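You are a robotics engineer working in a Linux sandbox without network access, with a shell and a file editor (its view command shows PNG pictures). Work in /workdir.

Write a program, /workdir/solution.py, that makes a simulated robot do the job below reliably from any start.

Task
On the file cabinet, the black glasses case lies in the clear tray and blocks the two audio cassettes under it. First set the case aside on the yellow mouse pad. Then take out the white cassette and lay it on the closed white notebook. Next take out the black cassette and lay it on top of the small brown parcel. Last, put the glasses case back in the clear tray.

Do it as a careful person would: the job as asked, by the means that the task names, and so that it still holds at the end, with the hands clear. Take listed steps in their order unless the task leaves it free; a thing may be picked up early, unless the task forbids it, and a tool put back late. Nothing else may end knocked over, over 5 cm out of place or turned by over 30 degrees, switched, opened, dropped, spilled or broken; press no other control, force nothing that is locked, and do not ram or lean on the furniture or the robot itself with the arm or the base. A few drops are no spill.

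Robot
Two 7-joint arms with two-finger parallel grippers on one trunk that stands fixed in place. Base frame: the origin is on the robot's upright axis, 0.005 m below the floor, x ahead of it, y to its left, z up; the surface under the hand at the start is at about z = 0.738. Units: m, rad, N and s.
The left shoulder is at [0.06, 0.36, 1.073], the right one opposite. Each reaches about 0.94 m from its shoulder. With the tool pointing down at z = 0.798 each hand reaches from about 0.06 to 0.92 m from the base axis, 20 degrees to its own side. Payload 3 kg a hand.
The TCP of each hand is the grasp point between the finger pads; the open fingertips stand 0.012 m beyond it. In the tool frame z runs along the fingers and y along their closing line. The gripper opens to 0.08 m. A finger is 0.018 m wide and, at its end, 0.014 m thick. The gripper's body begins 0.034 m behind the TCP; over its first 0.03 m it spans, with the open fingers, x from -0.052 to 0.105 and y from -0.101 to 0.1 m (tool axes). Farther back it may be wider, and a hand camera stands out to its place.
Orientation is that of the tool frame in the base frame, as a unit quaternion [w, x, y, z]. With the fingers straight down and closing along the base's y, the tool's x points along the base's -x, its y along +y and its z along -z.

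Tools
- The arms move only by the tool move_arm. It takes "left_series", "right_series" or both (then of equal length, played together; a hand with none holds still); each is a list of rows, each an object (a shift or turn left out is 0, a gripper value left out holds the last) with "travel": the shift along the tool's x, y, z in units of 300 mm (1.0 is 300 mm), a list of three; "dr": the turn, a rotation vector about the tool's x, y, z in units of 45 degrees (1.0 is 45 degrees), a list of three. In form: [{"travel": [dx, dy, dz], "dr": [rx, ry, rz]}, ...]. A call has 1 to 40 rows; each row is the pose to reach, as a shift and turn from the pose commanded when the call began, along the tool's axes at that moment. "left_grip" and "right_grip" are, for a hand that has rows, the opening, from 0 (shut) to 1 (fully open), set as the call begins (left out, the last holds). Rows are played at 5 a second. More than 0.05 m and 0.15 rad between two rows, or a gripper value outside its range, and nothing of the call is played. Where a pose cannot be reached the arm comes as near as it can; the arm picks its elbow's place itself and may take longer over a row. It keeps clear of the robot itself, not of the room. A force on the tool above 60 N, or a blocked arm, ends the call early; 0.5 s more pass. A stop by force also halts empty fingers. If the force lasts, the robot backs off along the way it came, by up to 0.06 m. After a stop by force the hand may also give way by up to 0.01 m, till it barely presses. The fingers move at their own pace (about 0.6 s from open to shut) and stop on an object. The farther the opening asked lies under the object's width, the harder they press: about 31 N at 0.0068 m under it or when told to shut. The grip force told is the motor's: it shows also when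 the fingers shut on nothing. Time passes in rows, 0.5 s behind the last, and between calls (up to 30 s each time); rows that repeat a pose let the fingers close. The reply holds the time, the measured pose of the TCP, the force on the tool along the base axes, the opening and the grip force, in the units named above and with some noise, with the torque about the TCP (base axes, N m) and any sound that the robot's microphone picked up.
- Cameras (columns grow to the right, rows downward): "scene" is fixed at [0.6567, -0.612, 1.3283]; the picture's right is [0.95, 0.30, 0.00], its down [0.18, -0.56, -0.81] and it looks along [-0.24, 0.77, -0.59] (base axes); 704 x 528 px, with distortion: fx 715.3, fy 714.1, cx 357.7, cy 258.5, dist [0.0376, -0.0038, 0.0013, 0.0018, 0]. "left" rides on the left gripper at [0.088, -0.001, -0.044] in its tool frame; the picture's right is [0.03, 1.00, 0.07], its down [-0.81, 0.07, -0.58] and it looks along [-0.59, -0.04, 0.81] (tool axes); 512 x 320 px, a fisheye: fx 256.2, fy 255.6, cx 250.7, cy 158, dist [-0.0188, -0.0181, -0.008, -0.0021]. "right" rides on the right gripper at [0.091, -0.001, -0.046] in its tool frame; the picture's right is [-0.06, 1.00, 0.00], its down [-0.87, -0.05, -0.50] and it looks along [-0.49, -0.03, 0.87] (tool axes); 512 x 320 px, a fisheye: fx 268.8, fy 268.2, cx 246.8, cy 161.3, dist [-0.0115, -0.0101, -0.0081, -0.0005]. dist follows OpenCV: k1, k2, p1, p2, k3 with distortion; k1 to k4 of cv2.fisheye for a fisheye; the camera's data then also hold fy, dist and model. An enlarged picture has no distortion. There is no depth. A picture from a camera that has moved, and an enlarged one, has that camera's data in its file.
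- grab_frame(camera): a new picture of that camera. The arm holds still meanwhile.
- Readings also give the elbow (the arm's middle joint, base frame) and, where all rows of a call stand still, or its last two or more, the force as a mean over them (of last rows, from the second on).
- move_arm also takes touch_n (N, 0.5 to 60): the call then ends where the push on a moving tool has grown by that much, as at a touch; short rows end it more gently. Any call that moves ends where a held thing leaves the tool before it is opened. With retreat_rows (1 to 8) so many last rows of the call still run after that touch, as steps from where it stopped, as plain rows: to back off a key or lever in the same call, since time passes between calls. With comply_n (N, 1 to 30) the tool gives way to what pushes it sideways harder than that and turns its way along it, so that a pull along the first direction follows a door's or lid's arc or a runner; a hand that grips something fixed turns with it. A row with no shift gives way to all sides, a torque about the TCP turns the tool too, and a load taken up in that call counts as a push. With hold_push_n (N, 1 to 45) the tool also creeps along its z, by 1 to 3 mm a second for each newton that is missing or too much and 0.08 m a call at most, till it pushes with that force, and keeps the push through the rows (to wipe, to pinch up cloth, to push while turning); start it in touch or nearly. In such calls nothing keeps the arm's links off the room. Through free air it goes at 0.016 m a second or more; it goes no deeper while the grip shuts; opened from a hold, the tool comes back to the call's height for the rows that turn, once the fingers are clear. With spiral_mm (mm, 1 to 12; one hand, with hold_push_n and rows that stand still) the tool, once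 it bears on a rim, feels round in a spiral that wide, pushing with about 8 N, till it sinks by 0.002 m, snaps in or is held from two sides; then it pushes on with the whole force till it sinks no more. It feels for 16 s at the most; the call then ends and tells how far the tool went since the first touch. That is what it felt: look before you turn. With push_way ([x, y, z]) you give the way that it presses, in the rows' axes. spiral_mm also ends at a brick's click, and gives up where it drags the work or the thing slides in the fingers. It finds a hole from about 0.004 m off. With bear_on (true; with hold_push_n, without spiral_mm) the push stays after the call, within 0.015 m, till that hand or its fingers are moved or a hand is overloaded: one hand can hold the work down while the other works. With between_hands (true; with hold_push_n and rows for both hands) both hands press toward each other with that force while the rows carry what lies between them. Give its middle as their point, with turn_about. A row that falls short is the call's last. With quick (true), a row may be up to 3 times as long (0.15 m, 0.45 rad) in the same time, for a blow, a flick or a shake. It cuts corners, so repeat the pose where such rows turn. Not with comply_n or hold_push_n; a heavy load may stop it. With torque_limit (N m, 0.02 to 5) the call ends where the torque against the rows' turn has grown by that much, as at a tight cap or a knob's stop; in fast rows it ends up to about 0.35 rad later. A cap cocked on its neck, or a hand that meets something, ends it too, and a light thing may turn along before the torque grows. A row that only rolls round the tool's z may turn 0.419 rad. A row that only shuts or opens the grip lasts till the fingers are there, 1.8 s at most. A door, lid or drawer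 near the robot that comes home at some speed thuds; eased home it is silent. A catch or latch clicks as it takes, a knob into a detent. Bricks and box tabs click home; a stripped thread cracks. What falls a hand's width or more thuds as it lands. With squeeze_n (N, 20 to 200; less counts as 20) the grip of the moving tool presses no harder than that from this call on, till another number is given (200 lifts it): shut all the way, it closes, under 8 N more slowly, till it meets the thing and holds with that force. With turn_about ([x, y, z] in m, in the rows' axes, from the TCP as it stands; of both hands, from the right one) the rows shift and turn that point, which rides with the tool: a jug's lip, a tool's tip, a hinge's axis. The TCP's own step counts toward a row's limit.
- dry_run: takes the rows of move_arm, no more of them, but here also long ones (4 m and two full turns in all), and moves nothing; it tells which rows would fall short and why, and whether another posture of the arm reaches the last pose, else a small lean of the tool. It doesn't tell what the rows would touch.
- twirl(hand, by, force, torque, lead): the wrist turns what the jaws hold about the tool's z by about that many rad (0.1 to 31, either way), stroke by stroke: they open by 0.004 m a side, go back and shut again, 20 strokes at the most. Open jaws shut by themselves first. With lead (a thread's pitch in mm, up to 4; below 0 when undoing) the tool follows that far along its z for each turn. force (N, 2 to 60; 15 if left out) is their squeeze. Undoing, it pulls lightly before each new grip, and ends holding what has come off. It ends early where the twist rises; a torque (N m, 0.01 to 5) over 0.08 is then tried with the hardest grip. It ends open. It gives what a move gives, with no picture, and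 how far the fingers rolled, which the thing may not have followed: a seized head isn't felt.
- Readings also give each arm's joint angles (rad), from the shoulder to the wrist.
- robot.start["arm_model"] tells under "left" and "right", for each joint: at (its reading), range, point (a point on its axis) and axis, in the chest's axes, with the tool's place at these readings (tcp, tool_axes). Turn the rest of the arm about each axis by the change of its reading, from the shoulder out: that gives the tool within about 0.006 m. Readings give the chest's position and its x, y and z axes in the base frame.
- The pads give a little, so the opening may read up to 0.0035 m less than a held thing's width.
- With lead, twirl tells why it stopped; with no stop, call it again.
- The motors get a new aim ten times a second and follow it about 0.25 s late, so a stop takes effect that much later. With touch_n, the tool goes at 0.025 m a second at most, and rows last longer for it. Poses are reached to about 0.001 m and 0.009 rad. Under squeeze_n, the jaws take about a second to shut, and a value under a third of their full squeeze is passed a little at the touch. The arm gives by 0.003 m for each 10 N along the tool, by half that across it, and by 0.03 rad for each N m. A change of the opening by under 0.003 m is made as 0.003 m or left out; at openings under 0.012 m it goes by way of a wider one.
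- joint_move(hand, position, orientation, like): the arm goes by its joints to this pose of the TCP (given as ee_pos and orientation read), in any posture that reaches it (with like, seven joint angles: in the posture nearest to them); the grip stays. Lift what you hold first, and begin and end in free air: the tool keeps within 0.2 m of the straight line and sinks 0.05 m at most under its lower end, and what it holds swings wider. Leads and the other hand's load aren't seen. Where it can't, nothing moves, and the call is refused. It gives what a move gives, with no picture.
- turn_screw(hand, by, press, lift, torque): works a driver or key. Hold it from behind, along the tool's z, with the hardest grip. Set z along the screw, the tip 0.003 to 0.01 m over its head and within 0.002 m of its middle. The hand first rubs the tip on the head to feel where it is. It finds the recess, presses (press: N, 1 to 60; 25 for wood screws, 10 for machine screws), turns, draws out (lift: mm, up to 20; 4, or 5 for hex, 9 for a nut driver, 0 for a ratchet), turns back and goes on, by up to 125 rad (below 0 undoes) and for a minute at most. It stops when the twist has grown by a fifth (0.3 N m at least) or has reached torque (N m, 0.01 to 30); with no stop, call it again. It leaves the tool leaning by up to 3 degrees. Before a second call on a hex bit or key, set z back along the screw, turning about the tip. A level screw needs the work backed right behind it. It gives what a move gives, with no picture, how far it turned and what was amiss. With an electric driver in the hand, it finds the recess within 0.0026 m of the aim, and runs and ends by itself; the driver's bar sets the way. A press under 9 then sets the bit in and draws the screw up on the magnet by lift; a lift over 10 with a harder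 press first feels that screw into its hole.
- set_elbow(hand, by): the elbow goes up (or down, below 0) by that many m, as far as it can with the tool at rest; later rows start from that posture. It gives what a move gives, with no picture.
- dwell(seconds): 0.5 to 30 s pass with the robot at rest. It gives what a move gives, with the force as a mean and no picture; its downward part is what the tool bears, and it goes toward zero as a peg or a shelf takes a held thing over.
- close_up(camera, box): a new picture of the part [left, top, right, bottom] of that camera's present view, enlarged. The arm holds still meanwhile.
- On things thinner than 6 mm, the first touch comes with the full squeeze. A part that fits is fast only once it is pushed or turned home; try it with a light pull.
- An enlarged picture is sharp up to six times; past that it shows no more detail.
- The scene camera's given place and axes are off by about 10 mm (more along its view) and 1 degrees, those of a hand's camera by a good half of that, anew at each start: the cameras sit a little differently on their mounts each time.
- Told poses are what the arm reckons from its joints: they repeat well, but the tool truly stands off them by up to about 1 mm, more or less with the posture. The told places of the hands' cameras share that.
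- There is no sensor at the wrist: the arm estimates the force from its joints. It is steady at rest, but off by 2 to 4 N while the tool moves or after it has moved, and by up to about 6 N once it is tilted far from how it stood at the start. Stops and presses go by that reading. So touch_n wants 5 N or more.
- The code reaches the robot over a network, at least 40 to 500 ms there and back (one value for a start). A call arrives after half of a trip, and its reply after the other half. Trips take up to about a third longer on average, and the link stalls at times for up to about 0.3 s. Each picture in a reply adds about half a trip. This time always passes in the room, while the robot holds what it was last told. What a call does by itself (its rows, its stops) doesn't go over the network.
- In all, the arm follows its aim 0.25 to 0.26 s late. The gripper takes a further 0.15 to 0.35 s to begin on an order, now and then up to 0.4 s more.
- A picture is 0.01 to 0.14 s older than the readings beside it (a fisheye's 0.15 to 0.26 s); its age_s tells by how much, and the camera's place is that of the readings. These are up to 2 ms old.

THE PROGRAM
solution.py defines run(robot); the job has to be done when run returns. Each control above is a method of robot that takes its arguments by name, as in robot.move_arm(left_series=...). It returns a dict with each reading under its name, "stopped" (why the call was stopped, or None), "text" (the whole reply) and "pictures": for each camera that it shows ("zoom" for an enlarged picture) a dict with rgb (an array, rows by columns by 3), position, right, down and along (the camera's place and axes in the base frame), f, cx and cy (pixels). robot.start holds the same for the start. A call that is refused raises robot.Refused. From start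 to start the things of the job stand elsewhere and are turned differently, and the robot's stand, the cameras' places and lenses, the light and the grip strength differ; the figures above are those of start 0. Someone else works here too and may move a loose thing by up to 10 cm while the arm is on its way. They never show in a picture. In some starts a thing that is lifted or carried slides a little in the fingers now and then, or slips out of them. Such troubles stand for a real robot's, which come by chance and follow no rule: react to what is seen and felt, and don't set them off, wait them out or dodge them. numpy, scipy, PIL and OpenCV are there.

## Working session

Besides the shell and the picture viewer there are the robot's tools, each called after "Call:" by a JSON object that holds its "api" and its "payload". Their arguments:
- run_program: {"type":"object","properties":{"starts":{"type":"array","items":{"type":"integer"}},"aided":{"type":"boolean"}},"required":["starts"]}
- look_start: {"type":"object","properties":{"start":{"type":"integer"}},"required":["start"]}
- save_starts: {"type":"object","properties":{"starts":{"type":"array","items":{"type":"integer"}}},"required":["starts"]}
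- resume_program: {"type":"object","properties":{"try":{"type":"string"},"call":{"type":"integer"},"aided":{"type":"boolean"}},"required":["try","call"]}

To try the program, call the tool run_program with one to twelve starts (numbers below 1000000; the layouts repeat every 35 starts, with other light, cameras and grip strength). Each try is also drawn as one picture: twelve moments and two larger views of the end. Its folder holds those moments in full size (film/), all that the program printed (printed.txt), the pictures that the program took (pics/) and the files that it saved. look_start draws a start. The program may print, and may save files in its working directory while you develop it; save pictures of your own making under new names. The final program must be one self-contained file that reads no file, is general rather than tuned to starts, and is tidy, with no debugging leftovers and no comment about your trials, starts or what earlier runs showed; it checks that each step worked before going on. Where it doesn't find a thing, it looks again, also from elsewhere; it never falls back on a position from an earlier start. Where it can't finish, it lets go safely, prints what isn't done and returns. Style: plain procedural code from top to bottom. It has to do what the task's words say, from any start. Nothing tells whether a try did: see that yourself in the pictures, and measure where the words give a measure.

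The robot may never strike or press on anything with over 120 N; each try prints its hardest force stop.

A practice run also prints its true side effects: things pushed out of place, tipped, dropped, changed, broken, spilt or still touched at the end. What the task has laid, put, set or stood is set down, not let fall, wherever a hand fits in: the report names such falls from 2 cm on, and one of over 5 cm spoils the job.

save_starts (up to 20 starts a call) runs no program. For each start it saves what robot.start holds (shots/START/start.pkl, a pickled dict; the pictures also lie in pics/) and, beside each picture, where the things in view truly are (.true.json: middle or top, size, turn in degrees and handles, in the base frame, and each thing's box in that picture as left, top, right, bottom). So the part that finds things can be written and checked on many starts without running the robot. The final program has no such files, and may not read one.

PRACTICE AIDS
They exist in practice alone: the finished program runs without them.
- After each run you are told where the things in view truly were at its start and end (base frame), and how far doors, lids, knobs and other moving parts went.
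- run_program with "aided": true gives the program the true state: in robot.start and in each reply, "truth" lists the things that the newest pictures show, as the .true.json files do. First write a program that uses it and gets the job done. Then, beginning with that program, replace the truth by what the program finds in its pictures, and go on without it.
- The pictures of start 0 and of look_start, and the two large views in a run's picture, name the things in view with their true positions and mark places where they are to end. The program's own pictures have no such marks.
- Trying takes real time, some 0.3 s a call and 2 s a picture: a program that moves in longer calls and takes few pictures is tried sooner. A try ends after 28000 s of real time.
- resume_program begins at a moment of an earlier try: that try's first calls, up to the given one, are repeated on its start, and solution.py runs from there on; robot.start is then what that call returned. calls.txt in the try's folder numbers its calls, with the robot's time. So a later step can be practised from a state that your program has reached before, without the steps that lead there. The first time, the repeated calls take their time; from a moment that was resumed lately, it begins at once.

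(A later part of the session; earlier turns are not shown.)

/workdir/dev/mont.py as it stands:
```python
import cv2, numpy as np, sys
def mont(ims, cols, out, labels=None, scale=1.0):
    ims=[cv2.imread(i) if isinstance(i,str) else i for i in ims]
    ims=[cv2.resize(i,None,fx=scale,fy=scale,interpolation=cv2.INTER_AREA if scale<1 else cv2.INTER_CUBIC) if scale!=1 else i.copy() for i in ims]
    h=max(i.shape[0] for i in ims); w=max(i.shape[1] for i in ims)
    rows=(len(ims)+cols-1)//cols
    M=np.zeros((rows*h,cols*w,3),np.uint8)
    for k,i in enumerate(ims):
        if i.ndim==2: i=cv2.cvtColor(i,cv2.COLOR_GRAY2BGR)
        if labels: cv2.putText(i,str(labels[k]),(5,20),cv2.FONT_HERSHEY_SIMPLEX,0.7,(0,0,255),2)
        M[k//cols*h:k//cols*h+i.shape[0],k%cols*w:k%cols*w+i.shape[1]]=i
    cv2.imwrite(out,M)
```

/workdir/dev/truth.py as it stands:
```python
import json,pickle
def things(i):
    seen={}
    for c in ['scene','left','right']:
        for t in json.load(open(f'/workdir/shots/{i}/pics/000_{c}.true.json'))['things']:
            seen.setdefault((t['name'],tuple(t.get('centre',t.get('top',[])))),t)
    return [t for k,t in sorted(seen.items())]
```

```bash
cd /workdir; python3 -c "
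import sys; sys.path.insert(0,'dev')
from truth import *
import numpy as np
for i in range(20):
    T={t['name']:t for t in things(i)}
    s=str(i).rjust(2)
    for n in ['clear tray','mouse pad','notebook','small parcel']:
        c=np.array(T[n]['centre'][:2])
        s+=' | %s R%.3f L%.3f'%(n[-4:],np.hypot(*(c-[.06,-.36])),np.hypot(*(c-[.06,.36])))
    c=np.array(T['clear tray']['centre'][:2])-[.06,-.36]
    s+=' rel %.0f'%(T['clear tray']['yaw']+90-np.degrees(np.arctan2(c[1],c[0])))
    a=np.radians(T['clear tray']['yaw']); R=np.array([[np.cos(a),np.sin(a)],[-np.sin(a),np.cos(a)]])
    s+=' '+str([list(np.round(R@(np.array(t['centre'][:2])-T['clear tray']['centre'][:2])*1000).astype(int).tolist()) for t in things(i) if t['name']=='audio cassette'])
    print(s)
"
cat > solution.py <<'E'
import numpy as np, pickle
from scipy.spatial.transform import Rotation as Rot
def pose(r,h):
    q=r[h+'_orientation']; return np.array(r[h+'_ee_pos']),Rot.from_quat([q[1],q[2],q[3],q[0]]).as_matrix()
def tool(yaw,lean=0):
    return Rot.from_euler('z',yaw).as_matrix()@Rot.from_euler('y',-lean).as_matrix()@np.diag([-1.,1,-1])
def rows(p0,R0,p,R,step=0.04):
    d=R0.T@(p-p0); w=Rot.from_matrix(R0.T@R).as_rotvec()
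    n=int(max(1,np.ceil(np.linalg.norm(d)/step),np.ceil(np.linalg.norm(w)/0.13)))
    return [dict(travel=list(d*k/n/0.3),dr=list(w*k/n/(np.pi/4))) for k in range(1,n+1)]
def run(robot):
    S={'r':robot.start}; log=[]
    def go(h,p,R,**k):
        p0,R0=pose(S['r'],h)
        S['r']=robot.move_arm(**{h+'_series':rows(p0,R0,np.array(p),R)},**k)
        p1,R1=pose(S['r'],h)
        print('go',np.round(p,4),'err',np.round(p1-p,4),np.round(Rot.from_matrix(R1@R.T).as_rotvec(),4),S['r']['stopped'],S['r']['t'],list(S['r'].get('pictures',{})),S['r'][h+'_force'],S['r'][h+'_gripper_width'])
    def snap(c,box=None):
        r=robot.grab_frame(camera=c) if box is None else robot.close_up(camera=c,box=box)
        print([k for k in r if k!='text'], r['text'][:300]) if len(log)<3 else None
        log.append(r)
    T={t['name']:t for t in robot.start['truth']}
    c=np.array(T['glasses case']['centre']); yaw=np.radians(T['glasses case']['yaw']+180)
    h='right'; R=tool(yaw)
    go(h,c+[0,0,0.12],R); print(S['r']['text'])
    snap(h); snap(h,[128,40,384,200]); snap(h,[0,0,512,320]); snap('scene',[440,300,680,480])
    go(h,c+[0,0,0.05],R); snap(h)
    go(h,c+[0,0,0.0],R); snap(h)
    S['r']=robot.move_arm(right_series=[{}]*5,right_grip=0); print(S['r']['text'])
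    go(h,c+[0,0,0.06],R); snap(h); snap('scene',[440,240,680,480])
    m=np.array(T['mouse pad']['centre']); Rm=tool(np.radians(T['mouse pad']['yaw']))
    go(h,m+[0,0,0.09],Rm); snap(h)
    go(h,m+[0,0,0.035],Rm)
    go(h,m+[0,0,0.01],Rm,touch_n=6); print(S['r']['text'])
    S['r']=robot.move_arm(right_series=[{}]*5,right_grip=1)
    go(h,m+[0,0,0.12],Rm); snap(h)
    go(h,c+[0,0,0.1],R); snap(h); snap(h,[128,20,384,180])
    go(h,c+[0,0,0.02],R); snap(h); snap(h,[96,40,416,300])
    go(h,c+[0,0,-0.015],R,touch_n=6); snap(h); snap('scene',[440,300,680,480])
    pickle.dump(log,open('log.pkl','wb'))
E
```

```text
 0 | tray R0.716 L0.751 |  pad R0.500 L0.566 | book R0.667 L0.520 | rcel R0.835 L0.590 rel 20 [[-1, 1], [-1, 1]]
 1 | tray R0.833 L0.732 |  pad R0.624 L0.523 | book R0.783 L0.501 | rcel R0.960 L0.600 rel 16 [[0, 0], [0, 0]]
 2 | tray R0.787 L0.872 |  pad R0.563 L0.674 | book R0.721 L0.655 | rcel R0.878 L0.720 rel 24 [[0, 3], [0, 3]]
 3 | tray R0.820 L0.880 |  pad R0.534 L0.572 | book R0.749 L0.670 | rcel R0.920 L0.776 rel 22 [[0, -1], [0, -1]]
 4 | tray R0.713 L0.864 |  pad R0.482 L0.679 | book R0.623 L0.629 | rcel R0.799 L0.684 rel 26 [[0, -1], [0, -1]]
 5 | tray R0.643 L0.810 |  pad R0.596 L0.438 | book R0.747 L0.689 | rcel R0.880 L0.887 rel -21 [[0, 2], [0, 2]]
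 6 | tray R0.857 L0.903 |  pad R0.545 L0.636 | book R0.779 L0.641 | rcel R1.005 L0.848 rel 26 [[-1, 1], [-1, 1]]
 7 | tray R0.754 L0.812 |  pad R0.525 L0.632 | book R0.654 L0.577 | rcel R0.821 L0.620 rel 26 [[-1, 4], [-1, 4]]
 8 | tray R0.760 L0.842 |  pad R0.533 L0.652 | book R0.678 L0.627 | rcel R0.850 L0.679 rel 24 [[-1, 2], [-1, 2]]
 9 | tray R0.772 L0.795 |  pad R0.559 L0.589 | book R0.710 L0.566 | rcel R0.925 L0.757 rel 17 [[0, -1], [0, -1]]
10 | tray R0.775 L0.931 |  pad R0.544 L0.733 | book R0.677 L0.706 | rcel R0.862 L0.773 rel 27 [[1, 1], [1, 1]]
11 | tray R0.755 L0.828 |  pad R0.519 L0.656 | book R0.675 L0.662 | rcel R0.836 L0.580 rel 29 [[0, 2], [0, 2]]
12 | tray R0.786 L0.838 |  pad R0.554 L0.657 | book R0.702 L0.610 | rcel R0.863 L0.658 rel 27 [[0, 4], [0, 4]]
13 | tray R0.775 L0.875 |  pad R0.547 L0.678 | book R0.700 L0.655 | rcel R0.868 L0.706 rel 24 [[0, 0], [0, 0]]
14 | tray R0.795 L0.783 |  pad R0.572 L0.594 | book R0.711 L0.547 | rcel R0.885 L0.624 rel 23 [[0, 2], [0, 2]]
15 | tray R0.715 L0.875 |  pad R0.487 L0.687 | book R0.635 L0.651 | rcel R0.811 L0.705 rel 25 [[-1, 2], [-1, 2]]
16 | tray R0.849 L0.932 |  pad R0.568 L0.693 | book R0.765 L0.718 | rcel R0.946 L0.773 rel 24 [[1, -1], [1, -1]]
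17 | tray R0.618 L0.803 |  pad R0.520 L0.557 | book R0.688 L0.642 | rcel R0.839 L0.765 rel -12 [[-1, 2], [-1, 2]]
18 | tray R0.745 L0.759 |  pad R0.526 L0.572 | book R0.678 L0.524 | rcel R0.836 L0.577 rel 21 [[-1, 2], [-1, 2]]
19 | tray R0.695 L0.787 |  pad R0.476 L0.580 | book R0.694 L0.579 | rcel R0.962 L0.753 rel 19 [[0, 1], [0, 1]]
```

Call:
{"api": "run_program", "payload": {"starts": [0], "aided": true}}

```text
start 0: the program ran to its end; ended at 37 s after 29 calls; force stops 0; side effects: the hand isn't clear of cassette; picture: runs/002_start0/film.png
truly, at the start (base frame, m): glasses case middle [0.698, -0.035, 0.787], turned -133.0 degrees; mouse pad middle [0.451, -0.049, 0.74], turned -43.0 degrees; audio cassette middle [0.698, -0.035, 0.763], turned -133.0 degrees; notebook middle [0.522, 0.121, 0.745], turned -124.0 degrees; audio cassette middle [0.698, -0.035, 0.752], turned -133.0 degrees; small parcel middle [0.638, 0.243, 0.768], turned -50.0 degrees; clear tray middle [0.698, -0.036, 0.762], turned -43.0 degrees; writing pad middle [0.673, -0.08, 0.74], turned -43.0 degrees; supplement bottle middle [0.752, 0.328, 0.791], turned -123.0 degrees; supplement bottle middle [0.86, 0.217, 0.791], turned 170.0 degrees
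truly, at the end (base frame, m): glasses case middle [0.456, -0.045, 0.761], turned 134.0 degrees; mouse pad middle [0.451, -0.049, 0.74], turned -43.0 degrees; audio cassette middle [0.698, -0.035, 0.763], turned -133.0 degrees; notebook middle [0.522, 0.121, 0.745], turned -124.0 degrees; audio cassette middle [0.698, -0.035, 0.752], turned -133.0 degrees; small parcel middle [0.638, 0.243, 0.768], turned -50.0 degrees; clear tray middle [0.698, -0.036, 0.762], turned -43.0 degrees; writing pad middle [0.673, -0.08, 0.74], turned -43.0 degrees; supplement bottle middle [0.891, 0.095, 0.791], turned 145.0 degrees; file cabinet top drawer top [0.648, 0.109, 0.738], turned -133.0 degrees; supplement bottle middle [0.86, 0.217, 0.791], turned 170.0 degrees; supplement bottle middle [0.752, 0.328, 0.791], turned -123.0 degrees
ion: [-0.002, -0.4, 0.917, 0.0]
right_force: [1.4, -2.3, -0.3]
right_mean force: [1.59, -2.16, -0.28]
right_moment: [0.05, 0.24, -0.14]
right_gripper_width: 0.0604
right_grip_force: 30.6
right_joint angles: [0.367, 0.901, 0.129, 1.459, -0.141, 0.794, -0.276]
right_elbow: [0.3352, -0.2429, 1.2051]
right joints allow a turn about the tool's z of: [2.793, -3.665]
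chest position: [0.0, 0.0002, 1.073]
chest axes: [[1.0, 0.0, 0.0], [0.0, 1.0, 0.0], [0.0, 0.0, 1.0]]
go [ 0.698 -0.035  0.847] err [ 0.     -0.0003  0.0003] [-0.0024  0.0055  0.0023] None 12.1 [] [1.2, 0.3, 0.7] 0.0604
go [ 0.451 -0.049  0.83 ] err [ 0.0006  0.0003 -0.001 ] [ 0.0011 -0.0026 -0.0012] None 16.9 [] [0.9, -1.4, 0.3] 0.0604
go [ 0.451 -0.049  0.775] err [-0.0002  0.0003  0.0002] [ 0.0023 -0.0052 -0.0012] None 18.8 [] [2.3, -0.3, -0.4] 0.0604
go [ 0.451 -0.049  0.75 ] err [-0.0005  0.0009  0.0086] [ 0.0011 -0.0026 -0.0012] stopped in row 1 (right hand): the force on the tool changed by as much as was asked; the commanded pose now lies on the row's line, as far along as the tool got 20.8 [] [1.5, -0.3, 0.3] 0.06
t: 20.8
left_ee_pos: [0.5271, 0.2713, 1.0196]
left_orientation: [-0.001, 0.0, 1.0, 0.0]
left_force: [1.1, 0.9, 1.5]
left_moment: [-0.08, 0.25, -0.04]
left_gripper_width: 0.0802
left_grip_force: 0.0
left_joint angles: [0.091, -0.152, 0.094, 2.384, 0.017, 0.909, 0.173]
left_elbow: [0.093, 0.3491, 1.3981]
right_ee_pos: [0.4505, -0.0481, 0.7586]
right_orientation: [0.001, 0.367, 0.93, 0.001]
right_force: [1.5, -0.3, 0.3]
right_moment: [-0.04, 0.14, -0.17]
right_gripper_width: 0.06
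right_grip_force: 29.2
right_joint angles: [0.764, 0.503, -0.072, 2.354, 0.115, 0.284, 1.34]
right_elbow: [0.226, -0.209, 1.31]
right joints allow a turn about the tool's z of: [1.396, -5.934]
chest position: [0.0, 0.0002, 1.073]
chest axes: [[1.0, 0.0, 0.0], [0.0, 1.0, 0.0], [0.0, 0.0, 1.0]]
stopped in row 1 (right hand): the force on the tool changed by as much as was asked; the commanded pose now lies on the row's line, as far along as the tool got
go [ 0.451 -0.049  0.86 ] err [ 0.0002 -0.0011  0.0005] [-0.0004  0.0045  0.0006] None 24.6 [] [1.2, -1.5, 0.0] 0.0802
go [ 0.698 -0.035  0.887] err [0.0009 0.0008 0.0003] [-0.0018 -0.0008  0.0031] None 28.8 [] [3.2, -0.5, 2.1] 0.0802
go [ 0.698 -0.035  0.807] err [0.0002 0.0008 0.0005] [-0.0018 -0.0008  0.0005] None 31.6 [] [1.7, -2.3, 1.8] 0.0802
go [ 0.698 -0.035  0.772] err [-0.0004 -0.0001 -0.0009] [0.0055 0.0024 0.0005] None 35.2 [] [2.2, -1.9, 1.0] 0.0802
```

```bash
cd /workdir/runs/002_start0; ls . pics film; head -c 3500 printed.txt; cat calls.txt | cut -c1-150 | head -8; cd /workdir; python3 -c "
import sys,glob; sys.path.insert(0,'dev')
from mont import *
f=sorted(glob.glob('runs/002_start0/pics/*.png'))
print([(x.split('/')[-1],cv2.imread(x).shape) for x in f])
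f=[x for x in f if '000_' not in x]
mont([x for x in f if 'zoom' not in x],3,'tmp/a.png')
mont([x for x in f if 'zoom' in x],3,'tmp/b.png',None,0.8)
"
```

```text
.:
calls.txt
film
film.png
log.pkl
pics
printed.txt
solution.py

film:
00_0s.png
01_6s.png
02_6s.png
03_12s.png
04_17s.png
05_17s.png
06_23s.png
07_23s.png
08_29s.png
09_35s.png
10_35s.png
11_37s.png

pics:
000_left.json
000_left.png
000_right.json
000_right.png
000_scene.json
000_scene.png
002_right.json
002_right.png
003_zoom.json
003_zoom.png
004_zoom.json
004_zoom.png
005_zoom.json
005_zoom.png
008_right.json
008_right.png
010_right.json
010_right.png
014_right.json
014_right.png
015_zoom.json
015_zoom.png
017_right.json
017_right.png
024_right.json
024_right.png
027_right.json
027_right.png
028_zoom.json
028_zoom.png
030_right.json
030_right.png
031_zoom.json
031_zoom.png
034_right.json
034_right.png
035_zoom.json
035_zoom.png
go [ 0.698 -0.035  0.907] err [ 0.0001 -0.0001  0.0003] [0.     0.     0.0068] None 2.1 [] [1.4, -2.0, 3.1] 0.0802
t: 2.1
left_ee_pos: [0.5268, 0.2712, 1.0198]
left_orientation: [0.0, 0.0, 1.0, 0.0]
left_force: [0.2, 0.3, 1.3]
left_moment: [-0.04, 0.08, -0.03]
left_gripper_width: 0.0802
left_grip_force: 0.0
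left_joint angles: [0.091, -0.152, 0.094, 2.384, 0.017, 0.909, 0.173]
left_elbow: [0.093, 0.3491, 1.3981]
right_ee_pos: [0.6981, -0.0351, 0.9073]
right_orientation: [0.0, -0.402, 0.916, 0.0]
right_force: [1.4, -2.0, 3.1]
right_moment: [0.08, 0.13, -0.14]
right_gripper_width: 0.0802
right_grip_force: 0.0
right_joint angles: [0.353, 0.698, 0.15, 1.478, -0.117, 0.974, -0.293]
right_elbow: [0.305, -0.257, 1.2619]
right joints allow a turn about the tool's z of: [2.618, -3.665]
chest position: [-0.0003, -0.0, 1.073]
chest axes: [[1.0, 0.0, 0.0003], [0.0, 1.0, 0.0002], [-0.0003, -0.0002, 1.0]]
['stopped', 'taken', 'truth', 'pictures'] taken
['stopped', '1.68 times; it has an f, cx and cy of its own', 'truth', 'pictures'] 1.68 times; it has an f, cx and cy of its own
['stopped', '0.44 times; it has an f, cx and cy of its own', 'truth', 'pictures'] 0.44 times; it has an f, cx and cy of its own
go [ 0.698 -0.035  0.837] err [-0.0001  0.0007 -0.0002] [ 0.0016 -0.0037 -0.0076] None 5.9 [] [1.8, -1.9, 0.7] 0.0802
go [ 0.698 -0.035  0.787] err [-0.0001  0.      0.    ] [-0.0016  0.0037  0.0023] None 7.9 [] [0.9, -2.1, 0.2] 0.0802
t: 10.8
left_ee_pos: [0.5271, 0.2713, 1.0196]
left_orientation: [-0.001, 0.0, 1.0, 0.0]
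left_force: [0.2, 1.5, 1.9]
left_mean force: [0.21, 1.5, 1.86]
left_moment: [-0.08, 0.12, 0.07]
left_gripper_width: 0.0802
left_grip_force: 0.0
left_joint angles: [0.091, -0.152, 0.094, 2.384, 0.017, 0.909, 0.173]
left_elbow: [0.093, 0.3491, 1.3981]
right_ee_pos: [0.6973, -0.0354, 0.7862]
right_orientation: [-0.002, -0.4, 0.917, 0.0]
right_force: [1.4, -2.3, -0.3]
right_mean force: [1.59, -2.16, -0.28]
right_moment: [0.05, 0.24, -0.14]
right_gripper_width: 0.0604
right_grip_force: 30.6
right_joint angles: [0.367, 0.901, 0.129, 1.459, -0.141, 0.794, -0.276]
right_elbow: [0.3352, -0.2429, 1.2051]
right joints allow a turn about the tool's z of: [2.793, -3.665]
chest position: [0.0, 0.0002, 1.073]
chest axes: [[1.0, 0.0, 0.0], [0.0, 1.0, 0.0], [0.0, 0.0, 1.0]]
go [ 0.698 -0.035  0.847] err [ 0.     -0.0003  0.0003] [-0.0024  0.0055  0.0023] None 12.1 [] [1.2, 0.3, 0.7] 0.0604
go [ 0.451 -0.049  0.83 ] err [ 0.0006  0.0003 -0.001 ] [ 0.0011 -0.0026 -0.0012] None 16.9 [] [0.9, -1.4, 0.3] 0.0604
go [ 0.451 -0.049  0.775] err [-0.0002  0.0003  0.0002] [ 0.0023 -0.0052 -0.0012] None 18.8 [] [2.3, -0.3, -0.4] 0.0604
go [ 0.451 -0.049  0.75 ] err [-0.0005  0.0009  0.0086] [ 0.0011 -0.0026 -0.0012] stopped in row 1 (right hand): the force on the tool changed by as much as was asked; the commanded pose now lies on the row's line, as far along as the tool got 20.8 [] [1.5, -0.3, 0.3] 0.06
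t: 20.8
left_ee_pos: [0.5271, 0.2713, 1.0196]
left_orientation: [-0.001, 0.0, 1.0, 0.0]
left_force: [1.1, 0.9, 1.5]
left_moment: [-0.08, 0.25, -0.04]
left_gripper_width: 0.0802
left_grip_force: 0.0
left_joint angles: [0.091, -0.152, 0.094, 2.384, 0.017, 0.909, 0.173]
left_elbow: [0.093, 0.3491, 1.3981]
right_ee_pos: [0.4505, -0.0481, 0.7586]
right_orientation: [0.001, 0.367, 0.93, 0.001]
right_force: [1.5, -0.3, 0.3]
right_moment: [-0.04, 0.14, -0.17]
right_gripper_width: 0.06
right_grip_force: 29.2
right_joint angles: [0.764, 0.503, -0.072, 2.354, 0.115, 0.284, 1 2.1 s move_arm
2 2.5 s grab_frame
3 3.2 s close_up
4 3.8 s close_up
5 4.4 s close_up
6 5.9 s move_arm
7 6.3 s grab_frame
8 7.9 s move_arm
[('000_left.png', (320, 512, 3)), ('000_right.png', (320, 512, 3)), ('000_scene.png', (528, 704, 3)), ('002_right.png', (320, 512, 3)), ('003_zoom.png', (512, 512, 3)), ('004_zoom.png', (512, 512, 3)), ('005_zoom.png', (525, 704, 3)), ('008_right.png', (320, 512, 3)), ('010_right.png', (320, 512, 3)), ('014_right.png', (320, 512, 3)), ('015_zoom.png', (525, 704, 3)), ('017_right.png', (320, 512, 3)), ('024_right.png', (320, 512, 3)), ('027_right.png', (320, 512, 3)), ('028_zoom.png', (512, 512, 3)), ('030_right.png', (320, 512, 3)), ('031_zoom.png', (512, 512, 3)), ('034_right.png', (320, 512, 3)), ('035_zoom.png', (525, 704, 3))]
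```

View /workdir/tmp/a.png

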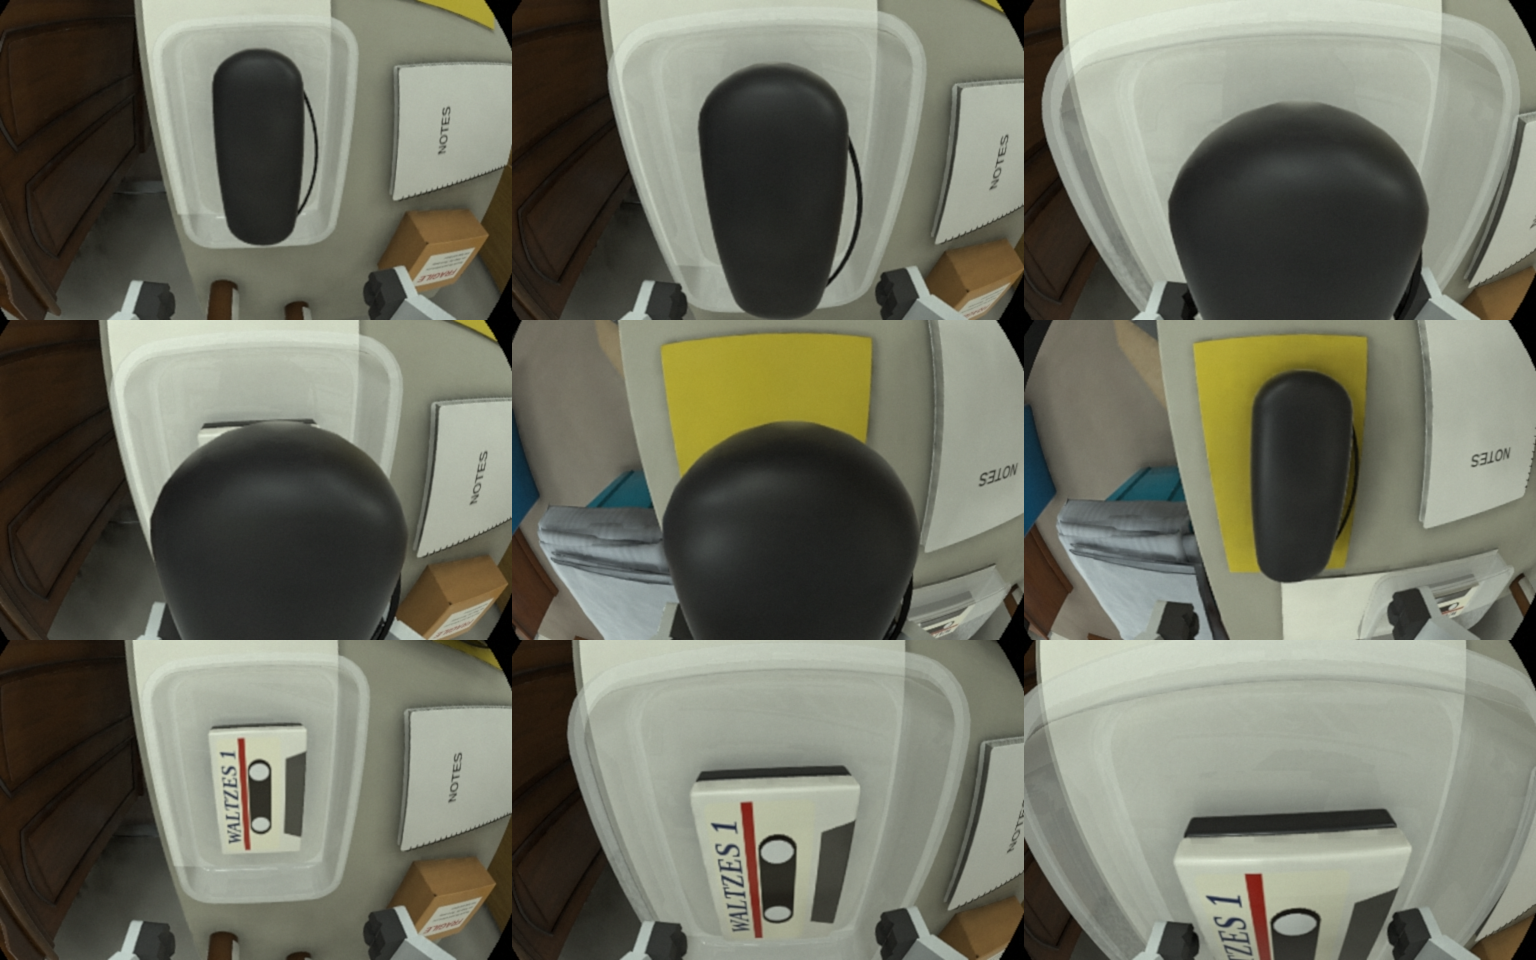

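View /workdir/tmp/b.png

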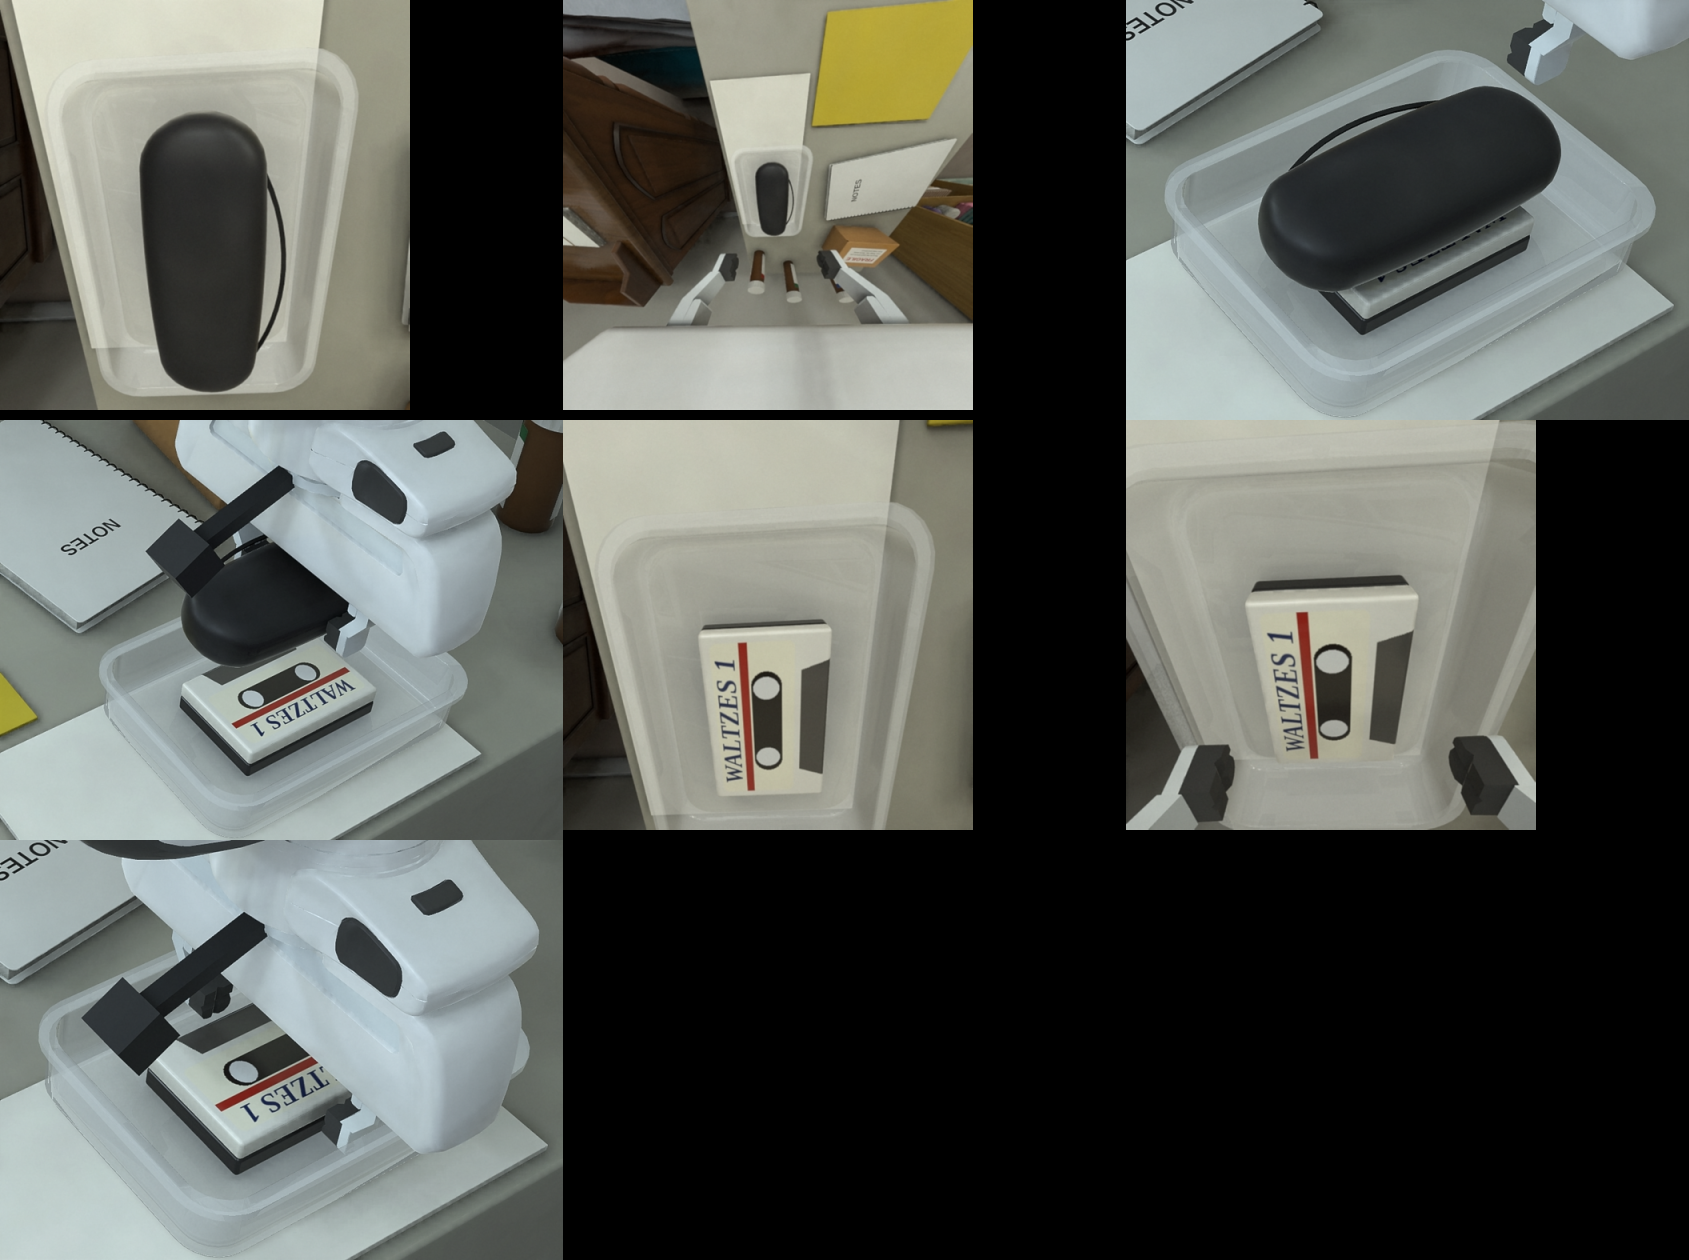

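```bash
cd /workdir; cat > dev/geo.py <<'E'
import numpy as np, cv2, pickle
from scipy.spatial.transform import Rotation as Rot
def pose(r,h):
    q=r[h+'_orientation']; return np.array(r[h+'_ee_pos']),Rot.from_quat([q[1],q[2],q[3],q[0]]).as_matrix()
def proj(pic,P):
    A=np.array([pic['right'],pic['down'],pic['along']])
    c=(np.asarray(P)-pic['position'])@A.T
    z=np.maximum(c[...,2],1e-3); x=c[...,0]/z; y=c[...,1]/z; r2=x*x+y*y
    m=pic.get('model'); d=pic.get('dist')
    if m=='fisheye':
        r=np.sqrt(r2)+1e-9; t=np.arctan(r); s=t*(1+d[0]*t**2+d[1]*t**4+d[2]*t**6+d[3]*t**8)/r; s=np.where(t>1.2,9,s); x,y=x*s,y*s
    elif m=='radial':
        k=1+d[0]*r2+d[1]*r2*r2; k=np.where(r2>1,9,k); x,y=x*k+2*d[2]*x*y+d[3]*(r2+2*x*x),y*k+d[2]*(r2+2*y*y)+2*d[3]*x*y
    return np.stack([pic['cx']+pic['f']*x,pic['cy']+pic.get('fy',pic['f'])*y],-1)
def ortho(pic,z,x0,x1,y0,y1,res):
    X,Y=np.meshgrid(np.arange(x0,x1,res),np.arange(y1,y0,-res))
    uv=proj(pic,np.stack([X,Y,X*0+z],-1)).astype(np.float32)
    return cv2.remap(pic['rgb'][...,::-1].copy(),uv[...,0],uv[...,1],cv2.INTER_LINEAR)
E
python3 -c "
import sys; sys.path.insert(0,'dev')
from geo import *; from mont import *; from truth import *
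C=[];F=[]
for i in range(20):
    d=pickle.load(open(f'shots/{i}/start.pkl','rb'))
    for h in ['left','right']:
        p,R=pose(d,h); c=d['pictures'][h]
        C.append(np.r_[R.T@(c['position']-p),R.T@c['along'],c['f']]); F.append(np.r_[p,np.degrees(np.arctan2(-R[1,0],-R[0,0]))])
C=np.array(C);F=np.array(F); np.set_printoptions(precision=3,suppress=True); print(C.min(0),C.max(0)); print(F[::2].min(0),F[::2].max(0),F[1::2].min(0),F[1::2].max(0))
ims=[]
L=[8,16,19,17,14,7]
for i in L:
    d=pickle.load(open(f'shots/{i}/start.pkl','rb'))
    im=ortho(d['pictures']['left'],0.005,-0.3,1.5,-0.5,1.3,0.004)
    im2=ortho(d['pictures']['scene'],0.005,-0.3,1.5,-0.5,1.3,0.004)
    for m in (im,im2):
        px=lambda p:(int((p[0]+.3)/.004),int((1.3-p[1])/.004))
        for t in things(i):
            if 'size' in t:
                b=cv2.boxPoints(((t['centre'][0],t['centre'][1]),t['size'][:2],t['yaw'])); cv2.polylines(m,[np.array([px(q) for q in b])],True,(0,255,0))
        for q in [(0.06,.36),(0.06,-.36),d['left_ee_pos'],d['right_ee_pos']]: cv2.circle(m,px(q),5,(0,0,255),-1)
        ims.append(m)
mont(ims,4,'tmp/a.png',[i for i in L for _ in 'ab'])
l=pickle.load(open('runs/002_start0/log.pkl','rb'))
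for r in l[:4]: print({k:v for p in r['pictures'].values() for k,v in p.items() if k!='rgb'})
"
```

```text
[  0.082  -0.007  -0.048  -0.63   -0.066   0.777 243.2  ] [  0.093   0.006  -0.041  -0.496   0.066   0.868 280.8  ]
[ 0.484  0.131  0.955 -0.229] [0.645 0.397 1.061 0.115] [ 0.456 -0.351  0.948 -0.229] [ 0.624 -0.124  1.067  0.344]
{'position': array([ 0.636, -0.104,  0.953]), 'right': array([-0.69 ,  0.724, -0.002]), 'down': array([0.626, 0.599, 0.498]), 'along': array([ 0.362,  0.343, -0.867]), 'f': 268.8, 'cx': 246.8, 'cy': 161.3, 'fy': 268.2, 'dist': array([-0.011, -0.01 , -0.008, -0.001]), 'model': 'fisheye', 'age_s': 0.223}
{'position': array([ 0.636, -0.104,  0.953]), 'right': array([-0.69 ,  0.724, -0.002]), 'down': array([0.627, 0.599, 0.499]), 'along': array([ 0.362,  0.343, -0.867]), 'f': 452.2, 'cx': 233.7, 'cy': 342.8, 'age_s': 0.229}
{'position': array([ 0.636, -0.104,  0.953]), 'right': array([-0.69 ,  0.724, -0.002]), 'down': array([0.627, 0.599, 0.499]), 'along': array([ 0.362,  0.343, -0.867]), 'f': 119.4, 'cx': 255.8, 'cy': 255.8, 'age_s': 0.204}
{'position': array([ 0.657, -0.612,  1.328]), 'right': array([0.953, 0.303, 0.   ]), 'down': array([ 0.178, -0.561, -0.809]), 'along': array([-0.245,  0.771, -0.588]), 'f': 2089.8, 'cx': -233.7, 'cy': -119.9, 'age_s': 0.061}
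```

View /workdir/tmp/a.png

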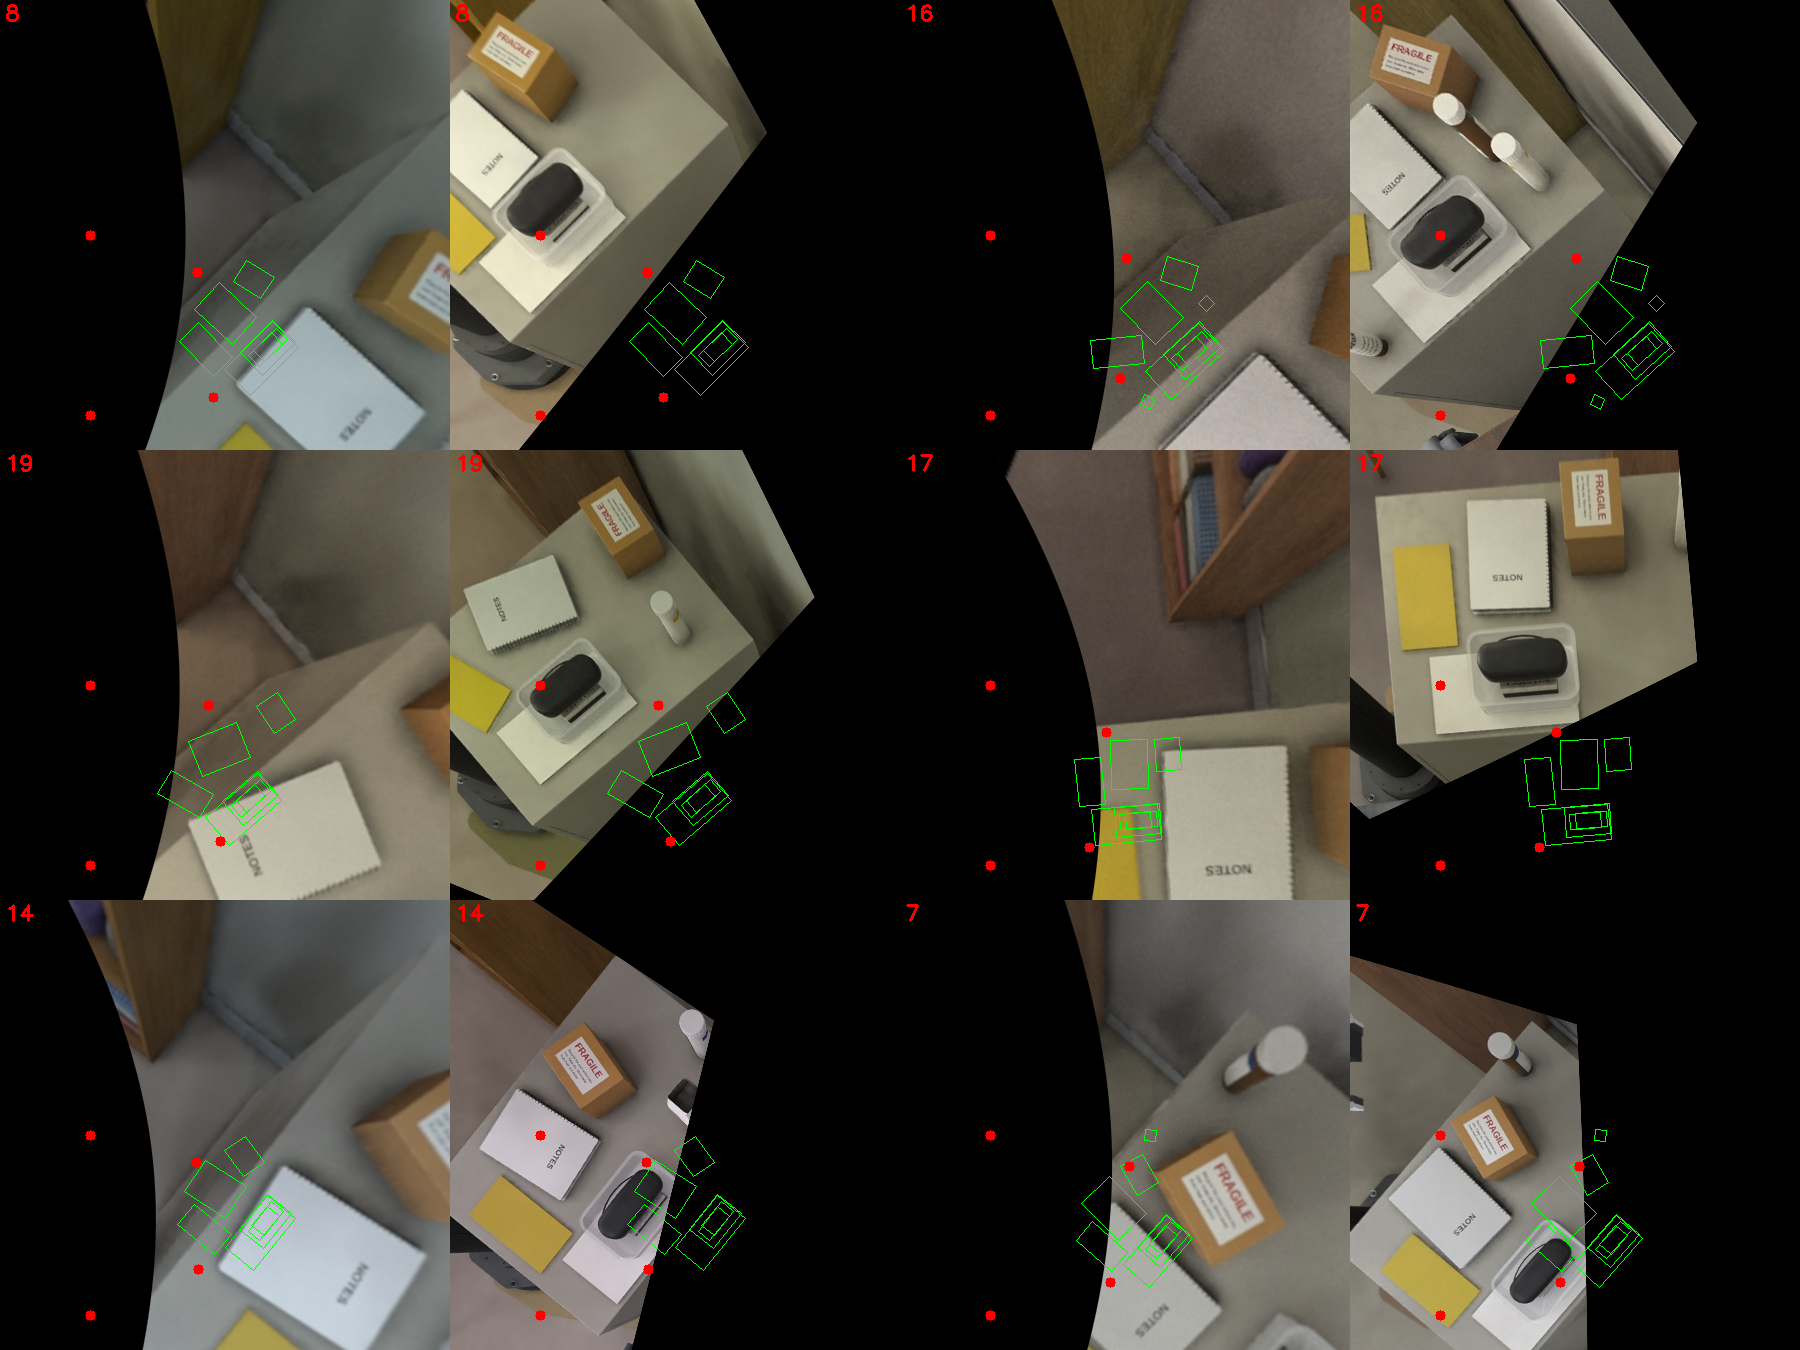

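```bash
cd /workdir; python3 - <<'E'
s=open('solution.py').read()
s=s[:s.index("    T={t['name']")]
s=s.replace("        print([k for k in r if k!='text'], r['text'][:300]) if len(log)<3 else None\n        log.append(r)","        log.append((r,S['r']))")
s+='''
    sc=robot.start['pictures']['scene']; p=np.array([0.45,0.25,0.99]); h='left'
    a=np.arctan2(*(p-sc['position'])[1::-1])
    def box(P,r):
        c=np.array([sc['right'],sc['down'],sc['along']])@(P-sc['position']); u=sc['cx']+sc['f']*c[0]/c[2]; v=sc['cy']+sc['f']*c[1]/c[2]; k=r*sc['f']/c[2]
        return [int(max(0,u-k)),int(max(0,v-k*.75)),int(u+k),int(v+k*.75)]
    for y in (a+np.pi/2,a):
        go(h,p,tool(y)); snap('scene',box(p+[0,0,0.06],0.14))
    pickle.dump(log,open('log.pkl','wb'))
    h='right'
    for ln in (0,15):
      for d in (0.76,0.78,0.79,0.80,0.81) if ln==0 else (0.81,0.83,0.84,0.85,0.86):
        P=np.array([.06+d*np.cos(.2),-.36+d*np.sin(.2),0.87]); R=tool(.2+.45,np.radians(ln))
        print(d,ln,robot.dry_run(right_series=rows(*pose(S['r'],h),P,R))['text'][:300])
        go(h,P,R); print(S['r']['right_joint angles'],S['r']['right_elbow'],S['r']['text'].split('chest axes')[1].split('\\n')[1:])
'''
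open('solution.py','w').write(s)
E
```

```text
(no output)
```

Call:
{"api": "run_program", "payload": {"starts": [1], "aided": true}}

```text
start 1: the program ran to its end; ended at 19 s after 24 calls; force stops 0; side effects: none; picture: runs/003_start1/film.png
truly, at the start (base frame, m): glasses case middle [0.748, 0.109, 0.777], turned -130.0 degrees; mouse pad middle [0.502, 0.081, 0.729], turned -40.0 degrees; audio cassette middle [0.748, 0.109, 0.752], turned -130.0 degrees; notebook middle [0.549, 0.252, 0.734], turned -127.0 degrees; audio cassette middle [0.748, 0.109, 0.741], turned -130.0 degrees; small parcel middle [0.659, 0.39, 0.758], turned -25.0 degrees; clear tray middle [0.748, 0.109, 0.752], turned -40.0 degrees; conditioner bottle flip lid middle [0.849, 0.314, 0.928], turned to -0.0 degrees (shut 0.0, open 150.0); supplement bottle middle [0.768, 0.523, 0.775], turned -85.0 degrees; conditioner bottle middle [0.849, 0.314, 0.825], turned 97.0 degrees; writing pad middle [0.725, 0.063, 0.73], turned -40.0 degrees; supplement bottle middle [0.848, 0.455, 0.775], turned 54.0 degrees
truly, at the end (base frame, m): glasses case middle [0.748, 0.109, 0.777], turned -130.0 degrees; mouse pad middle [0.502, 0.081, 0.729], turned -40.0 degrees; audio cassette middle [0.748, 0.109, 0.752], turned -130.0 degrees; notebook middle [0.549, 0.252, 0.734], turned -127.0 degrees; audio cassette middle [0.748, 0.109, 0.741], turned -130.0 degrees; small parcel middle [0.659, 0.39, 0.758], turned -25.0 degrees; clear tray middle [0.748, 0.109, 0.752], turned -40.0 degrees; coiled cable middle [1.038, -0.393, 0.781]; bundle of envelopes middle [1.172, -0.21, 0.781], turned -48.0 degrees; writing pad middle [0.725, 0.063, 0.73], turned -40.0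 degrees; conditioner bottle flip lid middle [0.849, 0.314, 0.928], turned to -0.0 degrees (shut 0.0, open 150.0); conditioner bottle middle [0.849, 0.314, 0.825], turned 97.0 degrees
truly, parts that move: conditioner bottle flip lid turns from 0 (shut) to 150 (open) degrees: -0 at the start, -0 to -0 on the way, -0 at the end
0.0799
0.76 0 every row is in reach
go [ 0.8049 -0.209   0.87  ] err [-0.0002 -0.0008  0.0001] [-0.0038  0.005  -0.0027] None 8.3 [] [0.8, 0.4, 0.4] 0.0799
[0.152, 0.911, 0.073, 1.197, -0.07, 1.04, -0.415] [0.3559, -0.3088, 1.2021] []
0.78 0 every row is in reach
go [ 0.8245 -0.205   0.87  ] err [-0.0002  0.0011  0.0001] [ 0.0025 -0.0013  0.0055] None 9.2 [] [0.0, -0.1, 0.8] 0.0799
[0.157, 1.005, 0.075, 1.026, -0.068, 1.11, -0.428] [0.3659, -0.3051, 1.1731] []
0.79 0 every row is in reach
go [ 0.8343 -0.2031  0.87  ] err [ 0.0002 -0.0006  0.0003] [ 0.0051 -0.0025 -0.0027] None 10.1 [] [-0.5, -1.7, -0.5] 0.0799
[0.161, 1.065, 0.073, 0.916, -0.066, 1.159, -0.426] [0.3709, -0.3041, 1.1542] []
0.8 0 every row is in reach
go [ 0.8441 -0.2011  0.87  ] err [0.0002 0.0001 0.0004] [-0.0025  0.0013 -0.0027] None 11.8 [] [0.3, 0.7, -0.2] 0.0799
[0.171, 1.161, 0.068, 0.742, -0.07, 1.244, -0.426] [0.3769, -0.2991, 1.124] []
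0.81 0 every row is in reach
go [ 0.8539 -0.1991  0.87  ] err [-0.0022 -0.      0.0004] [-0.0013 -0.0025  0.0055] None 12.9 [] [0.1, -1.5, 1.3] 0.0799
[0.183, 1.297, 0.066, 0.49, -0.068, 1.353, -0.442] [0.3801, -0.2949, 1.079] []
0.81 15 every row is in reach
go [ 0.8539 -0.1991  0.87  ] err [ 0.0023  0.0005 -0.0008] [-0.0049 -0.0024  0.0005] None 15.0 [] [0.7, 0.9, 0.8] 0.0799
[0.108, 0.984, 0.115, 1.143, 0.03, 0.784, -0.508] [0.366, -0.3171, 1.18] []
0.83 15 every row is in reach
go [ 0.8735 -0.1951  0.87  ] err [-0.0003  0.0001  0.0004] [ 0.0009  0.0061 -0.0008] None 15.9 [] [0.1, 0.2, 0.1] 0.0799
[0.117, 1.079, 0.115, 0.963, 0.03, 0.878, -0.504] [0.3741, -0.314, 1.15] []
0.84 15 every row is in reach
go [ 0.8833 -0.1931  0.87  ] err [0.0001 0.0004 0.0004] [ 0.0048 -0.0055 -0.0007] None 16.9 [] [0.2, 0.3, -0.6] 0.0799
[0.124, 1.14, 0.115, 0.853, 0.026, 0.911, -0.504] [0.3779, -0.3109, 1.13] []
0.85 15 every row is in reach
go [ 0.8931 -0.1911  0.87  ] err [-0.0008 -0.0016 -0.0014] [-0.0037  0.0003  0.0001] None 17.9 [] [0.3, 0.1, -0.1] 0.0799
[0.136, 1.246, 0.108, 0.66, 0.019, 1.007, -0.499] [0.3811, -0.3069, 1.0961] []
0.86 15 right hand would fall short: row 1 (row 1: the arm is stretched; short by 0.009 m and 0.0 rad; no clear posture reaches the last pose from here; it does with the tool turned by [-0.07, -0.506, -0.105] rad about the base axes)
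go [ 0.9029 -0.1891  0.87  ] err [-0.0072 -0.0029 -0.0005] [-0.003  -0.0018  0.0007] None 18.9 [] [0.7, -0.1, 0.1] 0.0799
[0.143, 1.309, 0.106, 0.543, 0.017, 1.059, -0.497] [0.382, -0.305, 1.0759] []
```

```bash
cd /workdir; python3 -c "
import sys; sys.path.insert(0,'dev')
from geo import *; from mont import *
l=pickle.load(open('runs/003_start1/log.pkl','rb'))
ims=[]
for k,(r,s) in enumerate(l):
    pic=r['pictures']['zoom']; p,R=pose(s,'left')
    res=0.0003
    A,Z=np.meshgrid(np.arange(-0.13,0.13,res),np.arange(-0.17,0.04,res))
    P=p+A[...,None]*R[:,k]+Z[...,None]*R[:,2]
    uv=proj(pic,P).astype(np.float32)
    im=cv2.remap(pic['rgb'][...,::-1].copy(),uv[...,0],uv[...,1],cv2.INTER_LINEAR)
    for a in range(-12,13,2):
        x=int((a/100+.13)/res); cv2.line(im,(x,0),(x,999),(0,200,0),1); cv2.putText(im,str(a),(x,12),0,.45,(0,255,255))
    for a in range(-16,4,2):
        y=int((a/100+.17)/res); cv2.line(im,(0,y),(999,y),(0,200,0),1); cv2.putText(im,str(a),(0,y),0,.45,(0,255,255))
    ims.append(im)
mont(ims,2,'tmp/a.png')
"
```

```text
(no output)
```

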